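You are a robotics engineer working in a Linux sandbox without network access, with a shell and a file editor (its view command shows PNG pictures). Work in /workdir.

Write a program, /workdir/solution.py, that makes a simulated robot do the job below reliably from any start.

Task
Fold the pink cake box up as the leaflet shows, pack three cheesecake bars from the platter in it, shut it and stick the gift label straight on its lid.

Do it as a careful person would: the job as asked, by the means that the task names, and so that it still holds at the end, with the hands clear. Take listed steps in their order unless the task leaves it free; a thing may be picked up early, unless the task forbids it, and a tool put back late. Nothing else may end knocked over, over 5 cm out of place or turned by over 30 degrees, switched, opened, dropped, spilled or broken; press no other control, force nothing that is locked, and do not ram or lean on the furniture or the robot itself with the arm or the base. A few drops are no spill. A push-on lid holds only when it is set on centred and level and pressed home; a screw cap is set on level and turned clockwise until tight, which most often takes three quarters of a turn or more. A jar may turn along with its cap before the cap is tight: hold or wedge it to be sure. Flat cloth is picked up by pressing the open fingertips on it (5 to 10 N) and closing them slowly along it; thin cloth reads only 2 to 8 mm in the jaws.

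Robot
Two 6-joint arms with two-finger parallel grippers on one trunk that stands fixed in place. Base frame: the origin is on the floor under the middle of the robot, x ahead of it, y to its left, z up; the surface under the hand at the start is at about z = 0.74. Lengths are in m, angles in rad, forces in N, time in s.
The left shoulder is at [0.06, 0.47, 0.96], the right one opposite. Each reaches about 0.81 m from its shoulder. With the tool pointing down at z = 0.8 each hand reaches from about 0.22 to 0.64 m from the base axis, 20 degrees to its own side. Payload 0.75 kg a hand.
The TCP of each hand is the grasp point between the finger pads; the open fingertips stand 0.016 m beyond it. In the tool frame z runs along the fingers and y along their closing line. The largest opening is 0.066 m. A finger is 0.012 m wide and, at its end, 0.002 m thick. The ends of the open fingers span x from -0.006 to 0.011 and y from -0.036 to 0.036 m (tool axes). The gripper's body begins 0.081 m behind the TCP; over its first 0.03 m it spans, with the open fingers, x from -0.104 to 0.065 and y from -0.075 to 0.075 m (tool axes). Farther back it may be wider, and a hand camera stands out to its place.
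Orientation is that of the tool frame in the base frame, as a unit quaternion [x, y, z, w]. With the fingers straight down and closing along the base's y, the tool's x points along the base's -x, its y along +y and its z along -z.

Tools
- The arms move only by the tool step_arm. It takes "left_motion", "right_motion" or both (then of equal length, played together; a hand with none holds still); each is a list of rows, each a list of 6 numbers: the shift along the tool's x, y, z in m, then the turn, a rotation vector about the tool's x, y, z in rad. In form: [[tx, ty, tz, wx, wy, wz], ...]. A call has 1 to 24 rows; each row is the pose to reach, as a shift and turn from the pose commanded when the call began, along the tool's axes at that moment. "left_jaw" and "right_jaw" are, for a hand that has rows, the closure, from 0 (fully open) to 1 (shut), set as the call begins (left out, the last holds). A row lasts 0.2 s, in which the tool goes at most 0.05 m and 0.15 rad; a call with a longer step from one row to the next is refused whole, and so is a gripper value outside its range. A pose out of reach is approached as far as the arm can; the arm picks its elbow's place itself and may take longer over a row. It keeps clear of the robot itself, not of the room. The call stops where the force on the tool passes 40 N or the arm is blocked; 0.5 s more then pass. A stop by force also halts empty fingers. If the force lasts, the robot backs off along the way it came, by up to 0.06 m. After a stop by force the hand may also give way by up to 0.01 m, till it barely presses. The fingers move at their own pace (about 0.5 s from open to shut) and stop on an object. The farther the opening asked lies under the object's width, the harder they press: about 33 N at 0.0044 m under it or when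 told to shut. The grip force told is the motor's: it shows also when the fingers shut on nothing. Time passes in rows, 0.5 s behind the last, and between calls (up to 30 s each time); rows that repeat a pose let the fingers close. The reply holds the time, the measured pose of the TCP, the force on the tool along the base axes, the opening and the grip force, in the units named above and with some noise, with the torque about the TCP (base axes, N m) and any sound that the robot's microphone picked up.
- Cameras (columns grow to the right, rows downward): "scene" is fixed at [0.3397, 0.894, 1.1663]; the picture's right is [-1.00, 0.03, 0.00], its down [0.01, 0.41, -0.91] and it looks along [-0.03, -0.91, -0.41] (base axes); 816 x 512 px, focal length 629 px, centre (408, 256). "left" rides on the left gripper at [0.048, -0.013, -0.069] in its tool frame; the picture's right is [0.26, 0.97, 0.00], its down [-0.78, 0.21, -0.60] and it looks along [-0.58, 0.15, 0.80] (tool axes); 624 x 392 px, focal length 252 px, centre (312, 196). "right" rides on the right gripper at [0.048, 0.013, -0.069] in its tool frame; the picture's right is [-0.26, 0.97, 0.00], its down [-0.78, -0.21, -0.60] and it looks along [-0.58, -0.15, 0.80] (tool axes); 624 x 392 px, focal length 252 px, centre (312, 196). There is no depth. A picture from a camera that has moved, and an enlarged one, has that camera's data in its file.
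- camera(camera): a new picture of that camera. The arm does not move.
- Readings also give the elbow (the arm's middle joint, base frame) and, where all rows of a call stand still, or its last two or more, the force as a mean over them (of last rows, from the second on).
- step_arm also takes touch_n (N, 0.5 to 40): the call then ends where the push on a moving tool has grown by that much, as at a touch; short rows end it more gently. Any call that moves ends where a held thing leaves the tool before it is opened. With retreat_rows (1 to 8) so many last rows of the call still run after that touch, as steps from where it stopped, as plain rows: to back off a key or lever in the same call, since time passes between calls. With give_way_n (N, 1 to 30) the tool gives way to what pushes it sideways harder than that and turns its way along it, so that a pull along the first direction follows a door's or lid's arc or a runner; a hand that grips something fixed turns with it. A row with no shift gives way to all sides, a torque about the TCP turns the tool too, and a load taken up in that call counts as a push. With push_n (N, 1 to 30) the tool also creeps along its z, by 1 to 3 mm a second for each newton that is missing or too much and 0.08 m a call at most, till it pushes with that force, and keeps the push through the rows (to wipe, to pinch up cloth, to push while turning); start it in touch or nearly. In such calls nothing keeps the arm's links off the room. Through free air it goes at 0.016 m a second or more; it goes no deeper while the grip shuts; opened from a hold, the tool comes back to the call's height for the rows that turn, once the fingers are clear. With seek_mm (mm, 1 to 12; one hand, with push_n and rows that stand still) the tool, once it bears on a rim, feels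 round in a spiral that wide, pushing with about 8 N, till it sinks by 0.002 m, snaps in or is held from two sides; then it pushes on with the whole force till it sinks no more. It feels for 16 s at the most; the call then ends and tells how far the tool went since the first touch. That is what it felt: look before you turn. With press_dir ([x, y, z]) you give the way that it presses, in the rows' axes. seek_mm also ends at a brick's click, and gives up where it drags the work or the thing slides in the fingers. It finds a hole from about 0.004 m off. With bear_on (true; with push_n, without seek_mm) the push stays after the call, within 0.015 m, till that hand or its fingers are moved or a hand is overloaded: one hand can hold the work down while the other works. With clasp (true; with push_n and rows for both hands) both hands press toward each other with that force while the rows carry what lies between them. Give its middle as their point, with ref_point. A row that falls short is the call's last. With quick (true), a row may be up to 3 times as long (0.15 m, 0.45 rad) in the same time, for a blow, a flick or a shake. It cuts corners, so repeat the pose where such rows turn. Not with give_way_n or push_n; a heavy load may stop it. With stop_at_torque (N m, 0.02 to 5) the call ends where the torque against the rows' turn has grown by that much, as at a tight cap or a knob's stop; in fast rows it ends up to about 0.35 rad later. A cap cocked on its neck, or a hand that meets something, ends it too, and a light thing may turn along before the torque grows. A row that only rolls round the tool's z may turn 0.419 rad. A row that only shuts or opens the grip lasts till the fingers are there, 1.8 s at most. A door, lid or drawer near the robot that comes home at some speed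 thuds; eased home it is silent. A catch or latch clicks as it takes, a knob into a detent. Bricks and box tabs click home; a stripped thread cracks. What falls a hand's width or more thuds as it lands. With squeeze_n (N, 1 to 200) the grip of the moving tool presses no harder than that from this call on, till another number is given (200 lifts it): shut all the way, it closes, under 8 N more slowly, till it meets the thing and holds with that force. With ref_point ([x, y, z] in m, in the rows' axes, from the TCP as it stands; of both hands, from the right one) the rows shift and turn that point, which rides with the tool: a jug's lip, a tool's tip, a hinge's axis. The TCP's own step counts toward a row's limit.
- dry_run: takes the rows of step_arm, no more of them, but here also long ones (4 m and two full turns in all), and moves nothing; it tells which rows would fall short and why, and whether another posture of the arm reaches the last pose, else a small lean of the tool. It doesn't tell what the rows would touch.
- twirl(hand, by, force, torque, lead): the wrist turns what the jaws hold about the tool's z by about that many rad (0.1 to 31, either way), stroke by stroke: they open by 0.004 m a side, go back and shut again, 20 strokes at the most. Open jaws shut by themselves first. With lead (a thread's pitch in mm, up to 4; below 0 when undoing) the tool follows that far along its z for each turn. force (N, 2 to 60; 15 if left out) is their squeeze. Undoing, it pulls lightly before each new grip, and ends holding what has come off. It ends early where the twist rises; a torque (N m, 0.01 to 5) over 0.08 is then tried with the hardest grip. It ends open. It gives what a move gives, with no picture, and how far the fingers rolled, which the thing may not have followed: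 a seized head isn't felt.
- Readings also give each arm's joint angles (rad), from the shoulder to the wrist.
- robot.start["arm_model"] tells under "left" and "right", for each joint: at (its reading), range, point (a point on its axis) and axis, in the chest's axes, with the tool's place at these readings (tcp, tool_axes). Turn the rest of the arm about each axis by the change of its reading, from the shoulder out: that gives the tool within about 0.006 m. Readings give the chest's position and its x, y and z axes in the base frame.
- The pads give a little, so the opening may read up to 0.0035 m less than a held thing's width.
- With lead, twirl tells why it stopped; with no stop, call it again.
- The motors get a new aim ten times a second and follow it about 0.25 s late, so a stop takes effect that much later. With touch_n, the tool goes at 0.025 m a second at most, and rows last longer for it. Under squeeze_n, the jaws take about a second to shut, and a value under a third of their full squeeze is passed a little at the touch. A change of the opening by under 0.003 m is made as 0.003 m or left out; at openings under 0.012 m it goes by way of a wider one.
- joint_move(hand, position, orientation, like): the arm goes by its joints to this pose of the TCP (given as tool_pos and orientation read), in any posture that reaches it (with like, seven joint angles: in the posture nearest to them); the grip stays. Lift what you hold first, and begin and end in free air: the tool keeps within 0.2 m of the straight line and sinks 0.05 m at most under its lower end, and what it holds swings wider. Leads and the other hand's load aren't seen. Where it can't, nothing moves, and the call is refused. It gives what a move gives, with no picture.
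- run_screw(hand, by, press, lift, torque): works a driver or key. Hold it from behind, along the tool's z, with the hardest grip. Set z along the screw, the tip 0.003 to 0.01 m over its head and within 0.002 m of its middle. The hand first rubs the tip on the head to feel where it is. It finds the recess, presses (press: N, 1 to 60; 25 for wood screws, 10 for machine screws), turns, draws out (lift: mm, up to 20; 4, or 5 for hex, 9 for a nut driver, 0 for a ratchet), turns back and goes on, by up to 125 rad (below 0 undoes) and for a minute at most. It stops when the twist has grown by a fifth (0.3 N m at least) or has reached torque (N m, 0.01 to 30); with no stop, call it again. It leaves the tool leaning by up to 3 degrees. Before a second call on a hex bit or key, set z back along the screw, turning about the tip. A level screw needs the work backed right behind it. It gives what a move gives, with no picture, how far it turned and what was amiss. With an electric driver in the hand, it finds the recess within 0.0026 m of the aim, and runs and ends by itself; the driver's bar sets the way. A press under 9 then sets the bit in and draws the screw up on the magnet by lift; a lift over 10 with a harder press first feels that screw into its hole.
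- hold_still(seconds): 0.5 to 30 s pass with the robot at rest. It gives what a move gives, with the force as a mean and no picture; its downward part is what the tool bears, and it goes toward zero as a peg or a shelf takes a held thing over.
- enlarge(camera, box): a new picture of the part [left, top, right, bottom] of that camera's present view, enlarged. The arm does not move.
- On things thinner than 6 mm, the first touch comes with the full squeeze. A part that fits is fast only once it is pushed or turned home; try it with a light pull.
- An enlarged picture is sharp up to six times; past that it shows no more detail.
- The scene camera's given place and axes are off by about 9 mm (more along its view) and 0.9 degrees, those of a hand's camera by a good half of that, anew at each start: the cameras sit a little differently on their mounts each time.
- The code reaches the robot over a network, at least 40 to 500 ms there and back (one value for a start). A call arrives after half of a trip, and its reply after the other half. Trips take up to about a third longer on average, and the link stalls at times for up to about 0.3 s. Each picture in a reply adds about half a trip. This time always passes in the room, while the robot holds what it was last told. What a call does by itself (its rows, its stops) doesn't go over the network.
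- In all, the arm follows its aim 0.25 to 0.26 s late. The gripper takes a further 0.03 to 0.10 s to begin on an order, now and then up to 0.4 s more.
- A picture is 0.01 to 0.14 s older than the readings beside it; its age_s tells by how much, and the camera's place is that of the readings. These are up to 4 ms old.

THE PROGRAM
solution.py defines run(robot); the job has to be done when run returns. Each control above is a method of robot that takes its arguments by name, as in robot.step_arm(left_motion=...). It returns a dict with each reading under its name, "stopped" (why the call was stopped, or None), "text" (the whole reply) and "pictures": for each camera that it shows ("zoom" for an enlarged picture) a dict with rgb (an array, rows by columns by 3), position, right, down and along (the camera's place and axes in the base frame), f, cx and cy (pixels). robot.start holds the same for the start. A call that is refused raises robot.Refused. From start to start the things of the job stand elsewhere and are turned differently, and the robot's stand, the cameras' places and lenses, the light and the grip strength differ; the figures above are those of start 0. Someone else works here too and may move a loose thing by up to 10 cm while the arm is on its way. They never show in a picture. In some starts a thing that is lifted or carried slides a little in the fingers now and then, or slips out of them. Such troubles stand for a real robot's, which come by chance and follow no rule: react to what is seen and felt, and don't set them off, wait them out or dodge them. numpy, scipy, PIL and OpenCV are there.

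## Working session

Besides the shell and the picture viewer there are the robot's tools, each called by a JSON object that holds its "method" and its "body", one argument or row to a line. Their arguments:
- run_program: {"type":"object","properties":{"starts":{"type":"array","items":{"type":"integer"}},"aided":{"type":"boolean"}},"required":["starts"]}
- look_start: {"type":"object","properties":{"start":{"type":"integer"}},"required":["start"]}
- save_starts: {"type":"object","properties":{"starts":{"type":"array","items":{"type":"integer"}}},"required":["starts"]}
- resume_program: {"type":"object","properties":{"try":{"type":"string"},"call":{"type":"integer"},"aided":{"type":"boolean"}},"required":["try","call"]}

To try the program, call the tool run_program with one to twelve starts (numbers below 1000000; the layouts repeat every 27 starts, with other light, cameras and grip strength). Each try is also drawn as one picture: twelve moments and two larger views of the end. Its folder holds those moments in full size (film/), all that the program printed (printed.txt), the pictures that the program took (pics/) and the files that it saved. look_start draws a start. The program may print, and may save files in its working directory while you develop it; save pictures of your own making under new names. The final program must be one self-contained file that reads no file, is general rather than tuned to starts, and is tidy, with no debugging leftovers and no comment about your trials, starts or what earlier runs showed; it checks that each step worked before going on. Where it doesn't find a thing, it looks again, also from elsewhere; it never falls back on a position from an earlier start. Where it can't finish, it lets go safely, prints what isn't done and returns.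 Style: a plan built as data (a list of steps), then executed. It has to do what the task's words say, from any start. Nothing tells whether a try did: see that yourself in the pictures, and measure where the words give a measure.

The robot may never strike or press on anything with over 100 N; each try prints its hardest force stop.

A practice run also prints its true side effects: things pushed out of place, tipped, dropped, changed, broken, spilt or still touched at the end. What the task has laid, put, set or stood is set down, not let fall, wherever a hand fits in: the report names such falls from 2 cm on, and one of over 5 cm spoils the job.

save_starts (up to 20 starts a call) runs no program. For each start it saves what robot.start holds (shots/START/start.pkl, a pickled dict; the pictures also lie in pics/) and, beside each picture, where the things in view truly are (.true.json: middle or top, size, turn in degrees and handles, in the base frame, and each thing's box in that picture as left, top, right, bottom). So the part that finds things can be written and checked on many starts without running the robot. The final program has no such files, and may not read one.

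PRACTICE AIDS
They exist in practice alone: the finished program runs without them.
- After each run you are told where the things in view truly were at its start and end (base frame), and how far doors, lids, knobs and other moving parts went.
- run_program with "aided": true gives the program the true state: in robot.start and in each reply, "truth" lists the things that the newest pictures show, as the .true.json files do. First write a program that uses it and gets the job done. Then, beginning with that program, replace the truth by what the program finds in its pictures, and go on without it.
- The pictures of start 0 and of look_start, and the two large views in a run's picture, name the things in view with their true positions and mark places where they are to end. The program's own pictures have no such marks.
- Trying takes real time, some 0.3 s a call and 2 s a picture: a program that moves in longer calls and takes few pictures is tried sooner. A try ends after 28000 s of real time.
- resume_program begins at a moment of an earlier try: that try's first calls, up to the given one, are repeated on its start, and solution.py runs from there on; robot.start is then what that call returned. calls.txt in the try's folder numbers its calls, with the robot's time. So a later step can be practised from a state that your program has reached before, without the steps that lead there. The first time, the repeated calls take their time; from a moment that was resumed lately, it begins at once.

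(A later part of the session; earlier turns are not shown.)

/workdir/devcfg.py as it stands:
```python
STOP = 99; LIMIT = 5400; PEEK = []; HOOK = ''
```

```bash
cd /workdir && cat src/g_bench.py
```

```text
AHEAD = flat(0, 0, TABLE, -90)  # a frame like the box's, with x to the robot's right and y ahead of it
PARK = (250, 295, 230), (27, -2), (-1, 0)
VIEWPOINTS = [PARK, ((330, 380, 330), (25, 0), (-1, 0)), ((230, 260, 340), (10, -10), (-1, 1))]
LOOKOUTS = [((y, 430, 360), (0, 0), (-1, 0)) for y in (450, 540, 630, 360)] + [((450, x, 360), (0, -10), (-0.5, 1)) for x in (260, 400)]
SURVEY = [((300, 290, 260), (0, -12), (0, 1)), ((160, 360, 280), (6, -38), (-0.3, 1)), ((160, 290, 150), (10, -25), (-0.8, 1)),
          ((240, 330, 160), (40, 0), (-1, 0)), ((220, 460, 180), (12, 10), (-1, -0.7)), ((140, 500, 190), (8, 12), (-0.2, -1)), PARK]
SIDE = {-1: 'left', 1: 'right'}


def hand_pose(frame, s, tip, lean=(0, 0), mount=(0, -1)):
    """A hand with its fingertips at a point (mm), its back leaning toward x and y (degrees) and the mount of its
    camera pointing a way. With s = -1 all is mirrored to the left."""
    mirror = np.array([s, 1, 1])
    R = axes(-mirror * (*np.tan(np.radians(lean)), 1), -mirror * (*mount, 0))
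    return frame @ pose(mirror * tip * MM - R @ TIP, R)


def straddle(T, way, width):
    """An open hand with one fingertip where the shut hand has both, and the other one toward a side."""
    return pose(T[:3, 1] * np.sign(T[:3, 1] @ way) * width / 2 * MM) @ T


def on_label(label, y, z, down):
    """A hand that reaches along a label to a point (mm) on or over its middle line, pointing down by an angle."""
    return label @ pose(np.array([0, y, z]) * MM, axes((0, cosd(down), -sind(down)), (1, 0, 0))) @ pose(-TIP)


def raised(T, height):
    return pose(UP * height * MM) @ T


def drawn_back(T, distance):
    return T @ pose([0, 0, -distance * MM])


class Bench:
    """The robot with what it has seen of the box and the room: looking, holding and dragging."""

    def __init__(self, api):
        self.bot = Robot(api)
        self.cameras = {'scene': Camera('scene'), **{arm.name: Camera(arm.name, arm) for arm in self.bot.arms}}
        self.room = Room()
        self.box, self.views, self.checked = None, [], False
        self.folds = {}  # the angle at which each crease was left

    def hands(self, s):
        """The arm on one side, and the other one."""
        return self.bot.arms[::-s]

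    def way(self, x, y):
        return self.box.frame[:3, :3] @ (x, y, 0)

    def on(self, s, *place):
        return hand_pose(self.box.frame, s, *place)

    def where(self, arm, local=TIP):
        """A point of the hand in the box's frame, in mm."""
        return apply(inv(self.box.frame) @ arm.pose, local) / MM

    def view(self, name):
        camera = self.cameras[name]
        if not self.bot.rested:  # a picture is older than the readings beside it
            self.bot.wait(0.7)
        return View(camera, self.bot.api.camera(camera=name)['pictures'][name], camera.arm and camera.arm.q)

    def park(self, *sides, place=PARK):
        for s in sides or (1, -1):
            arm, goal = self.hands(s)[0], hand_pose(AHEAD, s, *place)
            if np.abs(arm.goal - goal).max() > 0.01 or arm.width < 0.06:
                self.bot.swing(arm, goal, jaw=66)

    def withdraw(self):
        """Let go of the card and draw back whichever hand is near it, one that holds it down last."""
        for arm in sorted(self.bot.arms, key=lambda arm: -arm.push[2]):
            self.bot.anchor(arm)
            arm.rest()
            try:
                if arm.tip[2] < TABLE + 0.215:
                    self.bot.go(arm, *[arm.goal] * 3, jaw=66 * (arm.width > MM), squeeze_n=200)
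                    self.bot.go(arm, raised(drawn_back(arm.goal, 55), 15), step=0.015)
                    self.bot.go(arm, raised(arm.goal, max(0, 130 - (arm.tip[2] - TABLE) / MM)))
            except (Trouble, self.bot.api.Refused) as trouble:
                print(f'drawing back: {trouble}')

    def survey(self):
        """Look at the blank from all round, to learn the errors of arms and cameras, and at what stands near it."""
        for arm in self.bot.arms:
            self.bot.anchor(arm)
        views = []
        for place in SURVEY:
            self.bot.move({self.hands(s)[0]: [hand_pose(AHEAD, s, *place)] for s in SIDE}, dict.fromkeys(self.bot.arms, 0), 0.04)
            views += [self.view(name) for name in SIDE.values()]
        views.append(self.view('scene'))
        box, share = calibrate(views[::-1])
        for arm in self.bot.arms:
            arm.goal = arm.chain.fk(arm.q_goal + arm.offset)
        if share < 0.85:
            raise Trouble('the pictures do not agree on the blank')
        foot = find_leaflet(views)
        if foot is None:
            raise Trouble('the leaflet is not in sight')
        self.room.note_leaflet(foot)
        self.seek_bars(box, 3)
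        self.seek_label()
        self.box = box

    def seek_bars(self, box, count):
        """The bars outside the box, seen from as many lookouts as it takes."""
        bars = []
        for place in LOOKOUTS:
            self.bot.swing(self.bot.left, hand_pose(AHEAD, -1, *place), jaw=0)
            bars += [bar for bar in find_bars(self.view('left')) if not near(bar, bars) and not near(bar, [box.frame], 0.09)]
            if len(bars) >= count:
                break
        if not bars:
            raise Trouble('no bar is in sight')
        self.room.note_bars(bars)
        return bars

    def seek_label(self):
        for place in LOOKOUTS:
            self.bot.swing(self.bot.right, hand_pose(AHEAD, 1, *place), jaw=66)
            for label in find_label(self.view('right')):
                self.room.note_label(label)
                return label
        raise Trouble('the label is not in sight')

    def look(self, expected={}, watched=(), likely=True, sides=()):
        """Park the hands and fit the box to all three pictures, with the expected folds or the former ones.
        Where the pictures can hardly tell those apart, it counts whether the expected ones are likely."""
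        guesses = [Box(*self.box.place, {**self.folds, **folds}) for folds in [expected, {}][:1 + bool(expected)]]
        far = [(x, y, yaw) for x in (-0.07, 0, 0.07) for y in (-0.07, 0, 0.07) for yaw in (-25, 0, 25)]
        for place in VIEWPOINTS:
            self.park(*sides, place=place)
            self.views = [self.view(name) for name in self.cameras]
            for shifts, enough in (([(0, 0, 0)], 0.7), (far, 0.55)):
                results = [measure(guess, self.views, watched, shifts) for guess in guesses]
                best = np.argmax([result[0] for result in results] + np.array([12 if likely else -12, 0])[:len(results)])
                _, box, share = results[best]
                if share > enough:
                    self.box, self.checked = box, False
                    self.folds = {**guesses[best].angles, **{name: box.angles[name] for name in watched}}
                    return
        raise Trouble('the box does not look as it should')

    def has_moved(self, arm):
        """Whether the box has left its place, as a hand and the scene camera see it."""
        box = climb(self.box, [self.view(arm.name), self.view('scene')], (20, 8))[1]
        return norm((box.place - self.box.place) * LEVER) > 0.018

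    def glance(self, arm):
        """Make sure, just before it is first touched, that the box is where it was."""
        if not self.checked:
            self.checked = True
            if self.has_moved(arm):
                raise Trouble('the box has been moved')

    def hover(self, arm, spot, high=90):
        """Bring the shut fingertips from above to just over a spot."""
        height = (apply(spot, TIP)[2] - TABLE) / MM
        self.bot.swing(arm, raised(spot, max(high - height, 45)), jaw=0)
        self.glance(arm)
        self.bot.settle(arm, raised(spot, 12))

    def hold(self, arm, spot, force, high=90):
        """Press the shut fingertips on a spot, and keep them there."""
        bot = self.bot
        self.hover(arm, spot, high)
        bot.go(arm, raised(spot, 2))
        bot.go(arm, arm.goal, arm.goal, push=-force * UP)
        if abs(arm.force[2] - force) > 3:
            bot.go(arm, arm.goal, push=arm.push + np.clip(arm.force[2] - force, -8, 8) * UP)
        if apply(spot, TIP)[2] < TABLE + 0.005:
            self.note_height(arm, CARD)

    def note_height(self, arm, height):
        """Correct an arm's reading of its height while its fingertips press on a surface at a known one (mm)."""
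        error = TABLE + height * MM - arm.tip[2]
        if abs(error) < 0.009 and arm.force[2] > 5:
            arm.lift += error

    def let_go(self, arm, rise=80):
        self.bot.go(arm, arm.goal, push=0)
        self.bot.go(arm, raised(arm.goal, rise))

    def handle(self, s):
        """Where a hand holds one side of the box down once the back wall is up."""
        if self.folds.get(f'{SIDE[s]} outer', 0) < 20:
            spot = self.on(s, (145, -25, 3), (0, -10), (1, 0))
            return spot if spot[0, 3] > 0.282 else self.on(s, (145, 0, 3), (18, 0), (1, 0))  # clear of the robot's stand
        if self.folds.get('lid', 0) > 83:
            return self.on(s, (66, -15, 66), (20, 0), (1, 0))
        if self.folds.get(f'{SIDE[s]} outer', 0) > 78:
            return self.on(s, (87, -31, 68), (35, -4), (1, 0))
        return self.on(s, (50, -22, 3), (4, 0), (1, 0))

    def bring(self, need):
        """Drag the box with both hands till it stands as a step needs it."""
        for _ in range(8):
            goal = self.room.station(self.box, need)
            if goal is None:
                return
            route = self.room.route(self.box, goal)
            if self.box.angles['back'] < 30:
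                spots, count = self.room.grips(self.box, route)
                if count < 2:
                    raise Trouble('the hands find no hold on the blank')
                tips = [apply(inv(AHEAD) @ self.box.frame, np.r_[spot[:2], 3] * MM) / MM for spot in spots]
                self.drag([hand_pose(AHEAD, 1, tip, (0, 0), (0, 1)) for tip in tips], route[:count])
            else:
                self.drag([self.handle(s) for s in SIDE], route)
            self.look()
        raise Trouble('the box does not get to its place')

    def drag(self, spots, route, force=9):
        bot = self.bot
        for arm, spot in zip(bot.arms, spots):
            self.hold(arm, spot, force)
        grips = {arm: apply(inv(route[0]) @ arm.goal, TIP) for arm in bot.arms}
        for first in range(1, len(route), 2):
            paths = {}
            for arm, grip in grips.items():
                ways = [apply(frame, grip) - apply(arm.goal, TIP) for frame in route[first:first + 2]]
                paths[arm] = [pose(way) @ arm.goal for way in ways]
                arm.push = 0.5 * force * ways[-1] / max(norm(ways[-1]), 0.005) + UP * (arm.push[2] + 0.5 * (arm.force[2] - force))
            bot.move(paths, step=0.008)
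        for arm in bot.arms:
            arm.push = np.zeros(3)
        for rise in (10, 70):
            bot.move({arm: [raised(arm.goal, rise)] for arm in bot.arms})
        self.box = Box(*route[-1][:2, 3], yaw_of(route[-1]), self.box.angles)

    def pinch(self, arm):
        """Shut the jaws on the card."""
        self.bot.go(arm, *[arm.goal] * 5, jaw=0, squeeze_n=200)
        self.check_jaws(arm, 0.8, 5)

    def check_jaws(self, arm, least, most):
        """Make sure by the jaws' opening (mm) that they hold what they should."""
        if not least < arm.width / MM < most:
            raise Trouble(f'the {arm.name} hand has no proper hold: its jaws read {arm.width / MM:.1f} mm')
```

```bash
cd /workdir && cat src/b_arm.py && ls runs | grep '^102' && cat /tmp/la2.py
```

```text
TIP = np.array([0.004, 0.0, 0.016])                  # middle of the fingertips, tool frame
STIFFNESS = np.array([80, 250, 220, 70, 103, 12.0])  # of the joints, N m / rad
DEAD_BAND = np.radians([0.3, 0.62, 0.4, 0.12, 0.1, 0.3])
SAG = np.radians([0, 1.8, 1.5, 0, 0, 0])             # per metre of lever


class Trouble(Exception):
    """A step did not go as it should."""


class Arm:
    """One arm. `offset` corrects its joint readings and `lift` its height; `push` is a force that it is to exert."""

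    def __init__(self, name, start):
        self.name = name
        chest = pose(start['chest position'], np.array(start['chest axes']).T)
        self.chain = Chain(start['arm_model'][name], chest)
        self.offset, self.bias, self.heading = np.zeros(6), np.zeros(6), np.zeros(6)
        self.read(start)
        self.lift, self.command, self.anchored = 0, self.raw, False
        self.rest()

    def read(self, reply):
        get = lambda key: np.array(reply[f'{self.name}_{key}'])
        self.raw = pose(get('tool_pos'), Rotation.from_quat(get('orientation')).as_matrix())
        self.q = get('joint angles')[JOINTS]
        J, lever = self.levers(self.q)
        torques = J.T @ np.r_[get('ft_force'), get('ft_torque')]
        trust = 1 / (STIFFNESS * DEAD_BAND + 0.1)
        self.force = np.linalg.lstsq(lever.T * trust[:, None], torques * trust, rcond=None)[0]
        self.width = float(get('gripper_width'))

    def levers(self, q):
        """Jacobians of the tool and of the fingertips."""
        T, J = self.chain.forward(q)
        return J, J[:3] + np.cross(J[3:].T, T[:3, :3] @ TIP).T

    def rest(self):
        """Take the place where the arm stands as its goal."""
        self.goal, self.q_goal = self.pose, self.q
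        self.push = self.pushed = np.zeros(3)

    @property
    def pose(self):
        return pose(UP * self.lift) @ self.chain.fk(self.q + self.offset) @ inv(self.chain.fk(self.q)) @ self.raw

    @property
    def tip(self):
        return apply(self.pose, TIP)

    def within_reach(self, path):
        """As much of a path as the joints allow with some play left."""
        q = self.q_goal + self.offset
        for count, T in enumerate(path):
            q, miss = self.chain.ik(T, q)
            if count and (miss > MM or np.abs(self.chain.range.T - q + self.offset).min() < 0.04):
                return path[:count]
        return path

    def lead(self, path):
        """Commands that lead the soft joints along a path of true poses."""
        q, heading, commands = self.q_goal, self.heading, []
        for T, push in zip(path, np.linspace(self.pushed, self.push, len(path) + 1)[1:]):
            true, miss = self.chain.ik(pose(-UP * self.lift) @ T, q + self.offset)
            if miss > 0.004:
                raise Trouble(f'the {self.name} arm cannot reach {T[:3, 3].round(3)}')
            heading = np.clip(heading + (true - self.offset - q) / np.radians(0.15), -1, 1)
            q = true - self.offset
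            J, lever = self.levers(q)
            ahead = heading * DEAD_BAND + SAG * J[2] + lever.T @ push / STIFFNESS
            commands.append(self.chain.fk(q + ahead + self.bias))
        return commands, q, heading


def subdivide(paths, step, angle):
    """Cut paths of equal length into common short rows; their first poses are left out."""
    rows = {arm: [] for arm in paths}
    for legs in zip(*(zip(path, path[1:]) for path in paths.values())):
        size = max(max(norm(B[:3, 3] - A[:3, 3]) / step, norm(turn_of(A[:3, :3].T @ B[:3, :3])) / angle)
                   for A, B in legs)
        count = max(1, int(np.ceil(size - 1e-6)))
        for arm, (A, B) in zip(paths, legs):
            rows[arm] += [blend(A, B, (i + 1) / count) for i in range(count)]
    return rows


class Robot:
    """Both arms, moved in true poses."""

    def __init__(self, api):
        self.api = api
        self.left, self.right = Arm('left', api.start), Arm('right', api.start)
        self.arms = (self.left, self.right)
        self.heard, self.rested = '', True

    def note(self, reply):
        for arm in self.arms:
            arm.read(reply)
        self.heard += ' '.join(line for line in reply['text'].split('\n') if line.startswith('heard'))
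        self.rested = False
        return reply

    def aim(self, arm, T, q):
        """Go to a pose by the joints, which also makes it the robot's commanded pose."""
        self.note(self.api.joint_move(hand=arm.name, position=T[:3, 3].tolist(), like=np.insert(q, 2, 0).tolist(),
                                      orientation=Rotation.from_matrix(T[:3, :3]).as_quat().tolist()))
        arm.command, arm.anchored = T, True

    def anchor(self, arm):
        """Make the commanded pose known, by one that leaves the arm where it stands."""
        try:
            self.aim(arm, pose(UP * 5 * MM) @ arm.raw, arm.q)
        except self.api.Refused:
            arm.command, arm.anchored = arm.raw, False

    def wait(self, seconds):
        self.note(self.api.hold_still(seconds=seconds))
        self.rested = True

    def play(self, rows, jaws, options):
        """Send one call of rows; tell how many of them were played and what stopped them."""
        call = dict(options)
        for arm in rows:
            steps = [inv(arm.command) @ T for T in rows[arm]]
            call[arm.name + '_motion'] = [np.r_[T[:3, 3], turn_of(T[:3, :3])].tolist() for T in steps]
            if arm in jaws:
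                call[arm.name + '_jaw'] = float(np.clip(1 - jaws[arm] / 66, 0, 1))
        reply = self.note(self.api.step_arm(**call))
        stop = reply['stopped'] or ('out of reach' if 'out of reach' in reply['text'] else None)
        for arm in rows:
            arm.command = rows[arm][-1]
            if stop:
                self.anchor(arm)
        for arm in self.arms:
            if reply['stopped'] and arm not in rows:  # a stop also takes back the command of the idle arm
                former = arm.command
                self.anchor(arm)
                self.play(subdivide({arm: [arm.command, former]}, 0.048, 0.145), {}, {})
        return stop

    def move(self, paths, jaws={}, step=0.03, learn=False, **options):
        """Play paths of equal length together, in rows of at most `step` metres."""
        paths = subdivide({arm: [arm.goal, *path] for arm, path in paths.items()}, step, 0.13)
        plans = {arm: arm.lead(path) for arm, path in paths.items()}
        rest, slips = {arm: plans[arm][0] for arm in paths}, 0
        while any(rest.values()):
            rows = subdivide({arm: [arm.command, *rest[arm]] for arm in paths}, 0.048, 0.145)
            stop = self.play({arm: rows[arm][:24] for arm in rows}, jaws, options)
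            done = 24
            if stop and 'left the tool' in stop and slips < 4:
                done, slips = int(re.search(r'row (\d+)', stop).group(1)) - 1, slips + 1
            elif stop:
                for arm in rows:
                    arm.rest()
                raise Trouble(f'a move fell short: {stop}')
            rest = {arm: rows[arm][done:] for arm in rows}
        for arm, (_, q, heading) in plans.items():
            arm.goal, arm.q_goal, arm.heading, arm.pushed = paths[arm][-1], q, heading, arm.push
            if learn:
                arm.bias += 0.7 * np.clip(q - arm.q, -0.02, 0.02)

    def go(self, arm, *path, jaw=None, push=None, **options):
        """Move one arm; `jaw` is the opening in mm, `push` the force to build up on the way."""
        if push is not None:
            arm.push = push * np.ones(3)
        self.move({arm: list(path)}, {} if jaw is None else {arm: jaw}, **options)

    def settle(self, arm, *path, **options):
        """Move through free air and take up what the arm falls short by."""
        self.go(arm, *path, learn=True, **options)
        for _ in range(2):
            if norm(arm.tip - apply(arm.goal, TIP)) > 1.5 * MM:
                self.go(arm, arm.goal, learn=True)

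    def insist(self, arm, *path, along, most=8, within=1.0, **options):
        """Move against a spring, and push as hard as it takes to get there in one direction."""
        self.go(arm, *path, **options)
        for _ in range(3):
            short = (apply(arm.goal, TIP) - arm.tip) @ along
            if abs(short) < within * MM:
                break
            give = ((along @ arm.levers(arm.q)[1]) ** 2 / STIFFNESS).sum()
            force = arm.push @ along
            self.go(arm, arm.goal, push=arm.push + along * (np.clip(force + 0.8 * short / give, -most, most) - force))

    def swing(self, arm, goal, flipped=False, jaw=None):
        """Go straight to a pose, with any large turn of the wrist made at the higher end, as its ranges allow."""
        q, miss = arm.chain.posture(goal, flipped)
        if miss > 0.004:
            raise Trouble(f'the {arm.name} arm cannot reach {goal[:3, 3].round(3)}')
        if not arm.anchored:
            self.anchor(arm)
        here, start, end = arm.q_goal + arm.offset, arm.goal[:3, 3], goal[:3, 3]
        high = start if start[2] > end[2] else end
        if here[4] * q[4] < 0:
            self.go(arm, arm.goal, *map(arm.chain.fk, arm.chain.stages(start, here, high, here)), step=0.04)
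            for stage in arm.chain.stages(high, here, high, q):
                self.aim(arm, arm.chain.fk(stage - arm.offset), stage - arm.offset)
                arm.rest()
            legs = [(high, q, end, q)]
        elif np.abs(q - here)[3:].max() > 0.9:
            legs = [(start, here, high, here), (high, here, high, q), (high, q, end, q)]
        else:
            legs = [(start, here, end, q)]
        path = [arm.chain.fk(stage) for leg in legs for stage in arm.chain.stages(*leg)]
        self.go(arm, *path[:-1], goal, jaw=jaw, step=0.04)
102_start14
102_start15
102_start16
102_start17
102_start18
102_start19
102_start20
102_start21
102_start22
102_start23
102_start24
102_start25
import re,sys,glob
for d in sorted(sum([glob.glob('/workdir/runs/'+p) for p in sys.argv[1:]],[])):
    try: L=open(d+'/log.txt').read().split('\n')
    except: continue
    cur=[];B=None
    for l in L:
        if 'latch_side' in l and ' step ' in l and 'park' not in l and 'hover' not in l and 'let_go' not in l: cur.append(l)
        if l.startswith('LOOK'):
            if cur:
                w=[c for c in cur if re.search(r' w(8|9|7)\.\d',c)]
                sh=lambda c: re.sub(r' +',' ',re.search(r'[LR]\[.*? w[\d.]+',c).group(0))
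                side=re.search(r' ([LR])\[',cur[0]).group(1)
                if side==sys.argv[-1] or sys.argv[-1] not in 'LR':
                    print(d[-11:],'B',B,'clicks',sum(c.count('click') for c in cur),' | '.join(sh(c) for c in w[:3]),'=>',' '.join(l.split()[2:4]),re.findall(side+r'O=\d+',l))
                cur=[]
            m=re.findall(r' B=(\d+)',l); B=m and m[-1]
```

```bash
cd /workdir && cat src/dev.py && cat mk.sh && d=$(ls -d runs/102*17*) && echo $d && grep -v '^  ' $d/log.txt | tail -20
```

```text
# ---------------- dev harness
import pickle, os, glob, sys, time, traceback
np.set_printoptions(suppress=True, legacy='1.25', linewidth=200)
exec(open('/workdir/devcfg.py').read())
TR = {}; THINGS = {}; N = [0]; LOG = open('log.txt', 'w', buffering=1)
def log(*a): print(*a, file=LOG)
def both(*a): print(*a)
def tname(n): return n[14:].replace(' wall top', ' top').replace(' wall', '').replace(' lid wing', ' wing').replace(' flap', '')
def soak(r):
    t = r.get('truth')
    if t is None: return
    t = t['things'] if isinstance(t, dict) else t
    THINGS['bars'] = [x for x in t if x['name'] == 'cheesecake bar'] or THINGS.get('bars')
    for x in t:
        THINGS[x['name']] = x
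        if 'now' in x and x['name'].startswith('pink'): TR[tname(x['name'])] = x['now']
def where():
    f = sys._getframe(2); names = []
    while f and len(names) < 2:
        if f.f_code.co_name not in ('go', 'swing', 'settle', 'move', 'insist', 'aim', 'anchor', 'play', 'wait', '<lambda>', '<listcomp>', 'view', 'g'): names.append(f'{f.f_code.co_name}:{f.f_lineno}')
        f = f.f_back
    return '<'.join(names)
class Proxy:
    def __init__(s, r): s._r = r; s.start = r.start; s.Refused = r.Refused; soak(r.start); s.job = None; s.time = 0; s.pending = None
    def __getattr__(s, k):
        f = getattr(s._r, k)
        def g(**kw):
            N[0] += 1; r = f(**kw); soak(r); s.__dict__['last'] = r
            if 'time_s' in r: s.__dict__['time'] = r['time_s']
            m = [l[:200] for l in r.get('text', '').split('\n') if l.strip() and not re.match('(left_|right_|chest |time_s|truth|picture|Picture|scene|left:|right:|left joints allow|right joints allow)', l)]
            j = s.job; o = ''
            if j and j.box and k in ('step_arm', 'hold_still'):
                for a in j.bot.arms:
                    if a.name + '_motion' in kw or k == 'hold_still' and a.push.any():
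                        a.read(r); o += f' {a.name[0].upper()}{j.where(a).round(1)} F{(a.force @ j.box.frame[:3, :3]).round().astype(int)} w{a.width / MM:.1f}'
            log(f'  {N[0]} {k[:4]} {where()}{o}', *(m[:3] if k != 'camera' else [kw['camera']]))
            if PEEK and k in ('step_arm', 'hold_still') and any(p in where() for p in PEEK):
                N[0] += 1; soak(s._r.camera(camera='scene')); log('      ', state(1))
            return r
        return g
SHORT = lambda k: ''.join(w[0] for w in k.split()).upper() if k != 'lid' else 'lid'
def state(d=0):
    b = THINGS.get('pink cake box')
    return ' '.join(f'{SHORT(k)}={TR[k]:.{d}f}' for k in CREASES if abs(TR.get(k, 0)) > 1.5) + (f" | {b['centre'][0]:.3f} {b['centre'][1]:.3f} {b['yaw']:.0f} tilt {b['tilt']}" if b else '')
def versus(box):
    b = THINGS.get('pink cake box')
    if not b: return ' '.join(f'{SHORT(k)}={v:.0f}' for k, v in box.angles.items() if abs(v) > 4) + f' | {box.place.round(3)}'
    d = (box.place - [*b['centre'][:2], b['yaw']]) * [1000, 1000, 1]; d[2] = wrap(d[2])
    return f'err {d.round(1)} ' + ' '.join(f'{SHORT(k)}{box.angles[k] - TR[k]:+.0f}' for k in CREASES if k in TR and abs(box.angles[k] - TR[k]) > 4)
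LAST = {}
_measure = measure
def measure(*a, **k):
    r = _measure(*a, **k); LAST.setdefault('m', []).append('%.0f/%.2f' % (r[0], r[2])); return r
def spy(cls, name, after):
    f = getattr(cls, name)
    def g(self, *a, **k):
        t = time.process_time()
        try: r = None; r = f(self, *a, **k); return r
        finally: after(self, r, time.process_time() - t, *a)
    setattr(cls, name, g)
def saw(job, r, t, *a):
    log(f'LOOK {N[0]} {" ".join(LAST.pop("m", []))} cpu {t:.1f}', versus(job.box), '||', state())
    pickle.dump((job.box.place, job.box.angles, job.folds, a, dict(TR), THINGS.get('pink cake box'), {n: (c.errors(), c.white) for n, c in job.cameras.items()}, [a.q for a in job.bot.arms]), open(f'look{N[0]:04d}.pkl', 'wb'))
spy(Bench, 'look', saw)
spy(Bench, 'seek_label', lambda job, r, t: log('LABEL', r is not None and (r[:2, 3].round(3), round(yaw_of(r), 1)), [THINGS.get('gift label', {}).get(k) for k in ('centre', 'yaw')]))
spy(Bench, 'seek_bars', lambda job, r, t, *a: log('BARS', r and [(b[:2, 3].round(3), round(yaw_of(b))) for b in r], [(b['centre'], b['yaw']) for b in THINGS.get('bars') or []]))
def overlid(job, r, t, *a):
    l = THINGS.get('gift label', {}); b = THINGS.get('pink cake box', {})
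    if l: log('LABELBOX', (apply(inv(job.box.frame), l['centre']) / MM).round(1), round(l['yaw'] - job.box.place[2], 1))
    log('OVERLID', r is not None and (r[:3, 3].round(4), round(yaw_of(r), 1)), [l.get(k) for k in ('centre', 'yaw', 'tilt')], 'box', job.box.place.round(4), b.get('centre'), b.get('yaw'))
spy(Job, 'label_over_lid', overlid)
spy(Job, 'find_again', lambda job, r, t, *a: log('AGAIN', r is not None and (r[:3, 3].round(4), round(yaw_of(r), 1)), a[2][:3, 3].round(4), round(yaw_of(a[2]), 1)))
spy(Bench, 'note_height', lambda job, r, t, *a: log('LIFT', a[0].name, round(a[0].lift / MM, 1)))
spy(Room, 'note_leaflet', lambda room, r, t, f: log('LEAFLET', f[0, 3].round(3), round(yaw_of(f))))
spy(Room, 'station', lambda room, r, t, *a: r is not None and log('STATION', a[0].place.round(3), '->', r.round(3)))
spy(Room, 'grips', lambda room, r, t, *a: log('GRIPS', r[0][:, :2].round().tolist(), r[1], 'of', len(a[1])))
def key(r): return '/workdir/ck/%.2f_%.4f_%.4f.pkl' % (r['time_s'], r['left_tool_pos'][0], r['right_tool_pos'][0])
class Pick(pickle.Pickler):
    def persistent_id(s, o):
        if isinstance(o, Proxy): return 'api'
        if isinstance(o, View): return 'view'
        if isinstance(o, type) and globals().get(o.__name__) is o and o.__module__ == Job.__module__: return 'class ' + o.__name__
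def checkpoint(job, i):
    api = job.bot.api; job.bot.wait(0.5)
    Pick(open(key(api.last), 'wb')).dump((i, N[0], job, THINGS, TR))
    log(f'== call {N[0]} t={api.time:.0f} next {i}:{PLAN[i].title if i < len(PLAN) else "end"} | {state()}')
_print = print
def print(*a, **k):
    _print(*a, **k)
    if 'file' not in k: _print('PRINT', *a, file=LOG)
def run(robot):
    try: run_(robot)
    except Exception: log(traceback.format_exc()); print('CRASH', traceback.format_exc().strip().split(chr(10))[-1])
def run_(robot):
    api = Proxy(robot); first = 0; t0 = time.time()
    if robot.start['time_s'] > 0.2:
        num = lambda f: np.array(list(map(float, os.path.basename(f)[:-4].split('_'))))
        c = min(glob.glob('/workdir/ck/*.pkl'), key=lambda f: np.abs(num(f) - num(key(robot.start))) @ (1, 1000, 1000))
        class U(pickle.Unpickler):
            def persistent_load(s, k): return api if k == 'api' else None if k == 'view' else globals()[k[6:]]
        first, N[0], job, th, tr = U(open(c, 'rb')).load(); log('resume', c, key(robot.start))
        THINGS.update(th); TR.update(tr); soak(robot.start); api.job = job
        for a in job.bot.arms: a.read(robot.start); a.__dict__.setdefault('anchored', True)
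        job.look(); exec(HOOK, globals(), {'job': job})
    else:
        job = api.job = Job(api)
    for i, step in enumerate(PLAN):
        if i < first: continue
        if i > first: checkpoint(job, i)
        if i >= STOP or time.time() - t0 > LIMIT:
            exec(globals().get('AFTER', ''), globals(), {'job': job}); break
        try: carry_out(job, step)
        except (Trouble, robot.Refused) as e: both('FAILED', i, step.title, e); job.withdraw(); break
    else: i = len(PLAN); checkpoint(job, i)
    both(f'END step {i} t={api.time:.0f} real {time.time() - t0:.0f} |', state())
_state = state
def state(d=0):
    l = THINGS.get('gift label')
    return _state(d) + (f" || label {l['centre']} {l['yaw']} {l['tilt']}" if d and l else '')
cd /workdir && cat src/[a-i]_*.py > final.py && if [ "$1" = final ]; then cp final.py solution.py; else cat final.py src/dev.py > solution.py; fi && python3 -c "import solution"
runs/102_start17
LOOK 1100 1801/0.90 1800/0.90 cpu 3.2 F=91 B=90 lid=-5 T=61 LFE=90 LBE=90 LW=91 LO=89 LT=90 LI=90 RFE=90 RBE=90 RW=61 RO=86 RT=89 RI=90 | [  0.339  -0.01  -86.149] || 
== call 1101 t=1861 next 22:fold the right wing | 
LOOK 1145 1790/0.91 1792/0.91 cpu 3.6 F=91 B=90 lid=-4 T=60 LFE=90 LBE=90 LW=90 LO=89 LT=90 LI=90 RFE=90 RBE=90 RW=91 RO=86 RT=89 RI=90 | [  0.339  -0.011 -86.076] || 
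== call 1146 t=1935 next 23:shut the lid | 
LOOK 1185 1427/0.95 1353/0.89 cpu 2.9 F=90 B=90 lid=91 T=90 LFE=90 LBE=90 LW=90 LO=88 LT=90 LI=90 RFE=90 RBE=90 RW=90 RO=86 RT=89 RI=90 | [  0.339  -0.011 -86.149] || 
== call 1186 t=1995 next 24:stick the label on | 
STATION [  0.339  -0.011 -86.149] -> [  0.41   0.02 -90.  ]
LOOK 1216 1587/0.99 cpu 1.2 F=89 B=90 lid=91 T=90 LFE=90 LBE=90 LW=90 LO=89 LT=90 LI=90 RFE=90 RBE=90 RW=90 RO=86 RT=89 RI=90 | [  0.41    0.021 -91.303] || 
LABEL (array([ 0.466, -0.414]), -94.5) [None, None]
AGAIN (array([ 0.466 , -0.4136,  0.815 ]), -94.5) [ 0.4655 -0.4136  0.815 ] -94.5
OVERLID False [None, None, None] box [  0.4098   0.0213 -91.3029] None None
PRINT stick the label on: the label is not over the lid
LOOK 1262 1584/0.99 cpu 1.0 F=88 B=90 lid=91 T=90 LFE=90 LBE=90 LW=90 LO=89 LT=90 LI=90 RFE=90 RBE=90 RW=90 RO=86 RT=89 RI=90 | [  0.41    0.022 -91.261] || 
LABEL (array([ 0.481, -0.414]), -94.5) [None, None]
AGAIN (array([ 0.4815, -0.414 ,  0.815 ]), -94.0) [ 0.481  -0.4145  0.815 ] -94.5
OVERLID (array([ 0.003, -0.002, -0.   ]), -0.0) [None, None, None] box [  0.4098   0.0216 -91.2611] None None
OVERLID (array([-0.001,  0.001,  0.   ]), -0.0) [None, None, None] box [  0.4098   0.0216 -91.2611] None None
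LOOK 1329 1096/0.99 cpu 0.7 F=88 B=90 lid=91 T=90 LFE=90 LBE=90 LW=90 LO=89 LT=90 LI=90 RFE=90 RBE=90 RW=90 RO=86 RT=89 RI=90 | [  0.409   0.022 -91.315] || 
== call 1330 t=2231 next 25:end | 
PRINT END step 25 t=2231 real 2874 | 
```

```bash
cd /workdir && grep -n 'peel_label\|AGAIN\|LABEL \|stick_label' runs/102_start17/log.txt | cut -c1-220 | head -70; echo; grep 'peel_label' runs/102_start16/log.txt | cut -c1-200
```

```text
40:LABEL (array([ 0.466, -0.414]), -94.5) [None, None]
896:AGAIN (array([0.4028, 0.3027, 0.771 ]), 35.0) [0.4046 0.3028 0.771 ] 35.0
932:AGAIN (array([0.3619, 0.3696, 0.771 ]), 30.5) [0.3635 0.3688 0.771 ] 30.0
983:AGAIN (array([0.3207, 0.4354, 0.771 ]), 34.0) [0.3222 0.434  0.771 ] 34.0
1316:  1217 step seek_label:1033<peel_label:1568 R[470.8  27.9 359.3] F[ 1 -3 -1] w65.8
1317:  1218 hold seek_label:1034<peel_label:1568
1318:  1219 came seek_label:1034<peel_label:1568 right
1319:LABEL (array([ 0.466, -0.414]), -94.5) [None, None]
1320:  1220 step peel_label:1576<stick_label:1597 R[433.2  30.8 170.4] F[ 0 -2  0] w60.8
1321:  1221 step peel_label:1577<stick_label:1597 R[429.4  25.2 138.3] F[0 0 1] w60.8
1322:  1222 step peel_label:1577<stick_label:1597 R[429.   25.3 137.3] F[1 0 0] w60.8
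1323:  1223 step peel_label:1577<stick_label:1597 R[428.6  25.1 136.7] F[0 0 1] w60.8
1324:  1224 hold find_again:1458<peel_label:1578
1325:  1225 came find_again:1458<peel_label:1578 right
1326:AGAIN (array([ 0.466 , -0.4136,  0.815 ]), -94.5) [ 0.4655 -0.4136  0.815 ] -94.5
1327:  1226 step peel_label:1579<stick_label:1597 R[436.1  37.2  96.6] F[0 1 1] w60.8
1328:  1227 step peel_label:1579<stick_label:1597 R[436.   34.3  93. ] F[0 2 0] w60.8
1329:  1228 step peel_label:1579<stick_label:1597 R[432.8  33.3  92.9] F[ 0  2 -1] w60.8
1330:  1229 step peel_label:1580<stick_label:1597 R[429.1  42.2  75.2] F[ 1 -2  0] w60.8
1331:  1230 step peel_label:1580<stick_label:1597 R[430.1  42.8  74.3] F[ 1 -2  0] w60.8
1332:  1231 step peel_label:1580<stick_label:1597 R[431.8  43.   72. ] F[-1 -1  1] w60.8
1333:  1232 step peel_label:1581<stick_label:1597 R[432.4  54.   71.7] F[ 0 -2  0] w60.8
1334:  1233 step peel_label:1582<stick_label:1597 R[433.5  56.6  86.1] F[ 0  0 -1] w60.8
1335:  1234 step peel_label:1583<stick_label:1597 R[431.9  45.3  89.9] F[ 0  2 -1] w26.0
1336:  1235 step peel_label:1584<stick_label:1597 R[432.5  42.7  89.4] F[ 0  0 -1] w0.0
1337:  1236 step peel_label:1585<stick_label:1597 R[432.8  66.1 185.7] F[ 0  0 -2] w0.0
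1338:  1237 hold has_moved:1059<stick_label:1598
1339:  1238 came has_moved:1059<stick_label:1598 left
1340:  1239 came has_moved:1059<stick_label:1598 scene
1341:  1240 step stick_label:1603<carry_out:1686 R[ 21.6 -23.7 181.9] F[ 2 -1  0] w0.0
1342:  1241 step stick_label:1604<carry_out:1686 R[ 22.6 -16.1 126.1] F[0 0 0] w0.0
1343:  1242 step stick_label:1604<carry_out:1686 R[ 22.  -16.2 124. ] F[1 0 1] w0.0
1344:  1243 step stick_label:1604<carry_out:1686 R[ 21.3 -15.6 122.9] F[1 0 0] w0.0
1345:  1244 step label_over_lid:1589<stick_label:1605 L[-220.8 -119.8  233.5] F[-1  0  1] w65.8
1346:  1245 step label_over_lid:1589<stick_label:1605 L[-35.4  17.5 188.9] F[-2 -2 -1] w65.8
1347:  1246 hold label_over_lid:1590<stick_label:1605
1348:  1247 came label_over_lid:1590<stick_label:1605 left
1367:  1263 step seek_label:1033<peel_label:1568 R[473.3  28.  359.1] F[ 0 -2 -1] w65.8
1368:  1264 hold seek_label:1034<peel_label:1568
1369:  1265 came seek_label:1034<peel_label:1568 right
1370:LABEL (array([ 0.481, -0.414]), -94.5) [None, None]
1371:  1266 step peel_label:1576<stick_label:1597 R[433.1  45.9 170.2] F[ 0 -1  0] w60.8
1372:  1267 step peel_label:1577<stick_label:1597 R[430.8  40.  137.5] F[0 0 2] w60.8
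1373:  1268 hold find_again:1458<peel_label:1578
1374:  1269 came find_again:1458<peel_label:1578 right
1375:AGAIN (array([ 0.4815, -0.414 ,  0.815 ]), -94.0) [ 0.481  -0.4145  0.815 ] -94.5
1376:  1270 step peel_label:1579<stick_label:1597 R[432.6  49.   95.2] F[0 1 0] w60.8
1377:  1271 step peel_label:1580<stick_label:1597 R[432.7  58.   72.2] F[ 1 -3  0] w60.8
1378:  1272 step peel_label:1581<stick_label:1597 R[432.7  71.2  71.7] F[ 0 -2  0] w60.8
1379:  1273 step peel_label:1582<stick_label:1597 R[433.7  73.1  84.7] F[ 0 -2 -3] w61.4
1380:  1274 step peel_label:1583<stick_label:1597 R[432.1  63.8  90.6] F[-1  2 -1] w26.3
1381:  1275 step peel_label:1583<stick_label:1597 R[432.3  61.3  89.6] F[ 0  2 -1] w26.3
1382:  1276 step peel_label:1584<stick_label:1597 R[431.3  61.5  90.2] F[1 2 0] w0.0
1383:  1277 step peel_label:1585<stick_label:1597 R[433.2  80.2 184.3] F[ 0  0 -1] w0.0
1384:  1278 hold has_moved:1059<stick_label:1598
1385:  1279 came has_moved:1059<stick_label:1598 left
1386:  1280 came has_moved:1059<stick_label:1598 scene
1387:  1281 step stick_label:1603<carry_out:1686 R[ 20.4 -25.7 179.7] F[ 3 -1  1] w0.0
1388:  1282 step stick_label:1604<carry_out:1686 R[ 21.2 -19.5 119.1] F[ 1 -1  0] w0.0
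1389:  1283 step stick_label:1604<carry_out:1686 R[ 20.8 -17.9 120.4] F[ 0 -1  0] w0.0
1390:  1284 step stick_label:1604<carry_out:1686 R[ 21.7 -16.4 120.4] F[ 1  0 -1] w0.0
1391:  1285 step label_over_lid:1589<stick_label:1605 L[-221.8 -120.7  235.1] F[0 0 0] w65.8
1392:  1286 step label_over_lid:1589<stick_label:1605 L[-32.   21.5 188.7] F[-2 -2 -1] w65.8
1393:  1287 hold label_over_lid:1590<stick_label:1605
1394:  1288 came label_over_lid:1590<stick_label:1605 left
1396:  1289 step stick_label:1606<carry_out:1686 R[ 14.9 -13.7 129.2] F[ 3 -1  1] w0.0
1397:  1290 step stick_label:1606<carry_out:1686 R[ 14.5 -12.9 125.6] F[ 2 -1  1] w0.0
1398:  1291 step stick_label:1606<carry_out:1686 R[ 15.5 -12.9 124.5] F[ 1 -1  1] w0.0
1399:  1292 step stick_label:1607<carry_out:1686 R[ 19.2 -24.6  71.7] F[ 0  1 -2] w0.0
1404:  1297 step hold:1080<stick_label:1608 L[15.  25.5 70.8] F[-1 -1  0] w0.0

  1244 step seek_label:1033<peel_label:1568 R[471.2  14.2 360.5] F[ 1 -3  0] w65.9
  1245 hold seek_label:1034<peel_label:1568
  1246 came seek_label:1034<peel_label:1568 right
  1247 step peel_label:1576<stick_label:1597 R[249.1 -53.5 160.8] F[ 2 -2  0] w33.0
  1248 step peel_label:1577<stick_label:1597 R[243.  -63.6 126.3] F[0 0 2] w33.0
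  1249 hold find_again:1458<peel_label:1578
  1250 came find_again:1458<peel_label:1578 right
  1251 step peel_label:1579<stick_label:1597 R[254.4 -48.7  91.6] F[-1  1  1] w33.0
  1252 step peel_label:1580<stick_label:1597 R[264.  -35.6  71.5] F[0 0 1] w33.0
  1253 step peel_label:1581<stick_label:1597 R[273.4 -24.   70.3] F[ 0 -1  1] w33.0
  1254 step peel_label:1582<stick_label:1597 R[272.5 -20.5  86.4] F[-1  0 -1] w33.0
  1255 step peel_label:1583<stick_label:1597 R[272.2 -19.5  87.3] F[ 0  0 -2] w26.0
  1256 step peel_label:1583<stick_label:1597 R[272.1 -19.4  87.4] F[-1  0  0] w26.0
  1257 step peel_label:1583<stick_label:1597 R[272.5 -20.1  87.2] F[-1  1 -2] w26.0
  1258 step peel_label:1584<stick_label:1597 R[272.5 -20.2  87.3] F[-3  1  0] w0.1
  1259 step peel_label:1585<stick_label:1597 R[286.9  -3.7 181.7] F[-1 -1 -2] w0.1
```

```bash
cd /workdir && for s in 14 15 16 17 18 19 20 21 22 23 24; do echo "== $s"; grep 'fold_back_wall' runs/102_start$s/log.txt | grep -v 'seesaw' | tail -12 | cut -c1-170 | sed -n '3,8p'; grep -A200 'next 5:' runs/102_start$s/log.txt | grep LOOK | head -3 | grep -o ' B=[0-9]*' | tr '\n' ' '; echo; done
```

```text
== 14
  254 step fold_back_wall:1254<carry_out:1686 R[44.5 18.8 37.3] F[-1  0  1] w0.0
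  255 step fold_back_wall:1255<carry_out:1686 L[-107.6   28.5   28.7] F[ 0  1 -2] w35.8
  256 step fold_back_wall:1256<carry_out:1686 R[44.4 18.6 27.1] F[-2  4 19] w0.0
  257 hold fold_back_wall:1257<carry_out:1686 R[44.5 15.9 23. ] F[-2  3 16] w0.0
  258 step fold_back_wall:1258<carry_out:1686 R[48.  20.2 34.3] F[ 1 -1  0] w0.0
  259 step fold_back_wall:1259<carry_out:1686 L[-106.6   29.1   31.3] F[0 1 1] w1.8
 B=89  B=88 
== 15
  239 step fold_back_wall:1254<carry_out:1686 R[42.5 22.2 38. ] F[-1  1  1] w0.0
  240 step fold_back_wall:1255<carry_out:1686 L[-109.8   28.    29. ] F[ 1  0 -1] w35.7
  241 step fold_back_wall:1256<carry_out:1686 R[42.9 20.3 28.5] F[ 1  2 20] w0.0
  242 hold fold_back_wall:1257<carry_out:1686 R[43.1 17.3 24.5] F[-1  2 17] w0.0
  243 step fold_back_wall:1258<carry_out:1686 R[47.1 25.2 34.9] F[0 1 1] w0.0
  244 step fold_back_wall:1259<carry_out:1686 L[-109.1   28.8   29.7] F[0 1 1] w1.8
 B=89  B=85  B=88 
== 16
  254 step fold_back_wall:1254<carry_out:1686 R[44.1 17.6 37.1] F[1 0 3] w0.0
  255 step fold_back_wall:1255<carry_out:1686 L[-104.6   31.3   29.5] F[ 0  0 -1] w35.8
  256 step fold_back_wall:1256<carry_out:1686 R[44.  17.9 29.9] F[-1  2 23] w0.0
  257 hold fold_back_wall:1257<carry_out:1686 R[44.1 14.6 24.5] F[-2  2 17] w0.0
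  258 step fold_back_wall:1258<carry_out:1686 R[48.4 20.9 32.9] F[1 1 0] w0.0
  259 step fold_back_wall:1259<carry_out:1686 L[-104.2   32.1   30.2] F[0 1 1] w2.0
 B=90  B=87  B=89 
== 17
  262 step fold_back_wall:1254<carry_out:1686 R[41.8 19.7 40.7] F[-1  1  0] w0.0
  263 step fold_back_wall:1255<carry_out:1686 L[-111.4   30.    23.1] F[0 0 0] w35.9
  264 step fold_back_wall:1256<carry_out:1686 R[42.8 20.3 28.9] F[ 0  1 20] w0.0
  265 hold fold_back_wall:1257<carry_out:1686 R[43.  17.2 24.5] F[-1  3 17] w0.0
  266 step fold_back_wall:1258<carry_out:1686 R[47.4 24.7 37.2] F[1 1 0] w0.0
  267 step fold_back_wall:1259<carry_out:1686 L[-110.9   30.3   24.3] F[0 0 5] w1.8
 B=88  B=85 
== 18
  297 step fold_back_wall:1254<carry_out:1686 R[44.1 19.8 42.3] F[-1  2  1] w0.0
  298 step fold_back_wall:1255<carry_out:1686 L[-106.3   30.7   29.2] F[ 1  0 -1] w35.8
  299 step fold_back_wall:1256<carry_out:1686 R[45.9 19.7 30.6] F[-2  4 15] w0.0
  300 hold fold_back_wall:1257<carry_out:1686 R[46.  17.  27.3] F[-3  4 12] w0.0
  301 step fold_back_wall:1258<carry_out:1686 R[50.1 25.4 40.8] F[ 0  0 -2] w0.0
  302 step fold_back_wall:1259<carry_out:1686 L[-104.8   31.6   32.7] F[1 0 2] w1.9
 B=87  B=84  B=87 
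== 19
  303 step fold_back_wall:1254<carry_out:1686 R[44.8 18.2 38.4] F[0 0 2] w0.0
  304 step fold_back_wall:1255<carry_out:1686 L[-108.   35.   31.] F[ 0  1 -2] w35.8
  305 step fold_back_wall:1256<carry_out:1686 R[44.2 18.7 30.3] F[ 1  4 22] w0.0
  306 hold fold_back_wall:1257<carry_out:1686 R[44.2 15.4 25. ] F[-4  3 16] w0.0
  307 step fold_back_wall:1258<carry_out:1686 R[47.9 19.7 35. ] F[ 1  0 -1] w0.0
  308 step fold_back_wall:1259<carry_out:1686 L[-108.    34.3   30.7] F[1 2 1] w1.8
 B=90  B=87 
== 20
  294 step fold_back_wall:1254<carry_out:1686 R[41.4 22.3 40.8] F[1 0 1] w0.0
  295 step fold_back_wall:1255<carry_out:1686 L[-106.8   35.1   30. ] F[ 0  1 -2] w35.6
  296 step fold_back_wall:1256<carry_out:1686 R[41.6 23.4 30.5] F[ 2  1 21] w0.0
  297 hold fold_back_wall:1257<carry_out:1686 R[41.5 20.6 26. ] F[-2  2 17] w0.0
  298 step fold_back_wall:1258<carry_out:1686 R[44.9 25.5 34.6] F[0 0 1] w0.0
  299 step fold_back_wall:1259<carry_out:1686 L[-105.4   34.8   31.5] F[0 1 0] w1.7
 B=89  B=88  B=87 
== 21
  231 step fold_back_wall:1254<carry_out:1686 R[43.2 19.2 39.5] F[-1  0  4] w0.0
  232 step fold_back_wall:1255<carry_out:1686 L[-107.4   34.1   30.9] F[ 0  1 -2] w35.7
  233 step fold_back_wall:1256<carry_out:1686 R[43.2 18.6 32.1] F[ 1  2 24] w0.0
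  234 hold fold_back_wall:1257<carry_out:1686 R[43.1 13.6 23.3] F[-2  3 17] w0.0
  235 step fold_back_wall:1258<carry_out:1686 R[48.3 20.3 32.7] F[ 0 -1 -1] w0.0
  236 step fold_back_wall:1259<carry_out:1686 L[-105.1   33.3   33.2] F[ 0 -1  1] w1.8
 B=91  B=89 
== 22
  257 step fold_back_wall:1254<carry_out:1686 R[44.  19.9 38.4] F[-1  1  1] w0.0
  258 step fold_back_wall:1255<carry_out:1686 L[-106.8   33.3   26.1] F[0 0 0] w35.9
  259 step fold_back_wall:1256<carry_out:1686 R[43.4 18.2 30.7] F[ 2  2 24] w0.0
  260 hold fold_back_wall:1257<carry_out:1686 R[43.5 13.6 23.4] F[-1  2 19] w0.0
  261 step fold_back_wall:1258<carry_out:1686 R[46.8 18.8 34.6] F[0 0 0] w0.0
  262 step fold_back_wall:1259<carry_out:1686 L[-105.2   34.3   28.1] F[2 1 4] w1.8
 B=91  B=87  B=90 
== 23
  234 step fold_back_wall:1254<carry_out:1686 R[45.6 19.2 35.4] F[1 0 0] w0.0
  235 step fold_back_wall:1255<carry_out:1686 L[-109.2   30.3   29.1] F[ 0  0 -2] w36.0
  236 step fold_back_wall:1256<carry_out:1686 R[44.9 20.8 26.9] F[ 1  1 20] w0.0
  237 hold fold_back_wall:1257<carry_out:1686 R[44.6 17.8 23.1] F[ 0  2 19] w0.0
  238 step fold_back_wall:1258<carry_out:1686 R[48.5 23.5 34.4] F[0 0 0] w0.0
  239 step fold_back_wall:1259<carry_out:1686 L[-107.5   30.2   30.7] F[0 0 0] w1.9
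 B=89  B=85  B=88 
== 24
  321 step fold_back_wall:1254<carry_out:1686 R[41.  21.9 41.3] F[1 0 2] w0.0 stops so far: 1, the hardest at 44 N
  322 step fold_back_wall:1255<carry_out:1686 L[-102.3   36.6   31.4] F[ 1  0 -2] w36.0 stops so far: 1, the hardest at 44 N
  323 step fold_back_wall:1256<carry_out:1686 R[42.4 24.1 31.2] F[ 1  3 19] w0.0 stops so far: 1, the hardest at 44 N
  324 hold fold_back_wall:1257<carry_out:1686 R[42.5 21.  26.6] F[-3  3 15] w0.0 stops so far: 1, the hardest at 44 N
  325 step fold_back_wall:1258<carry_out:1686 R[46.3 28.  38.1] F[-2  3  1] w0.0 stops so far: 1, the hardest at 44 N
  326 step fold_back_wall:1259<carry_out:1686 L[-100.5   37.8   34.9] F[0 1 0] w2.2 stops so far: 1, the hardest at 44 N
 B=89  B=88  B=88 
```

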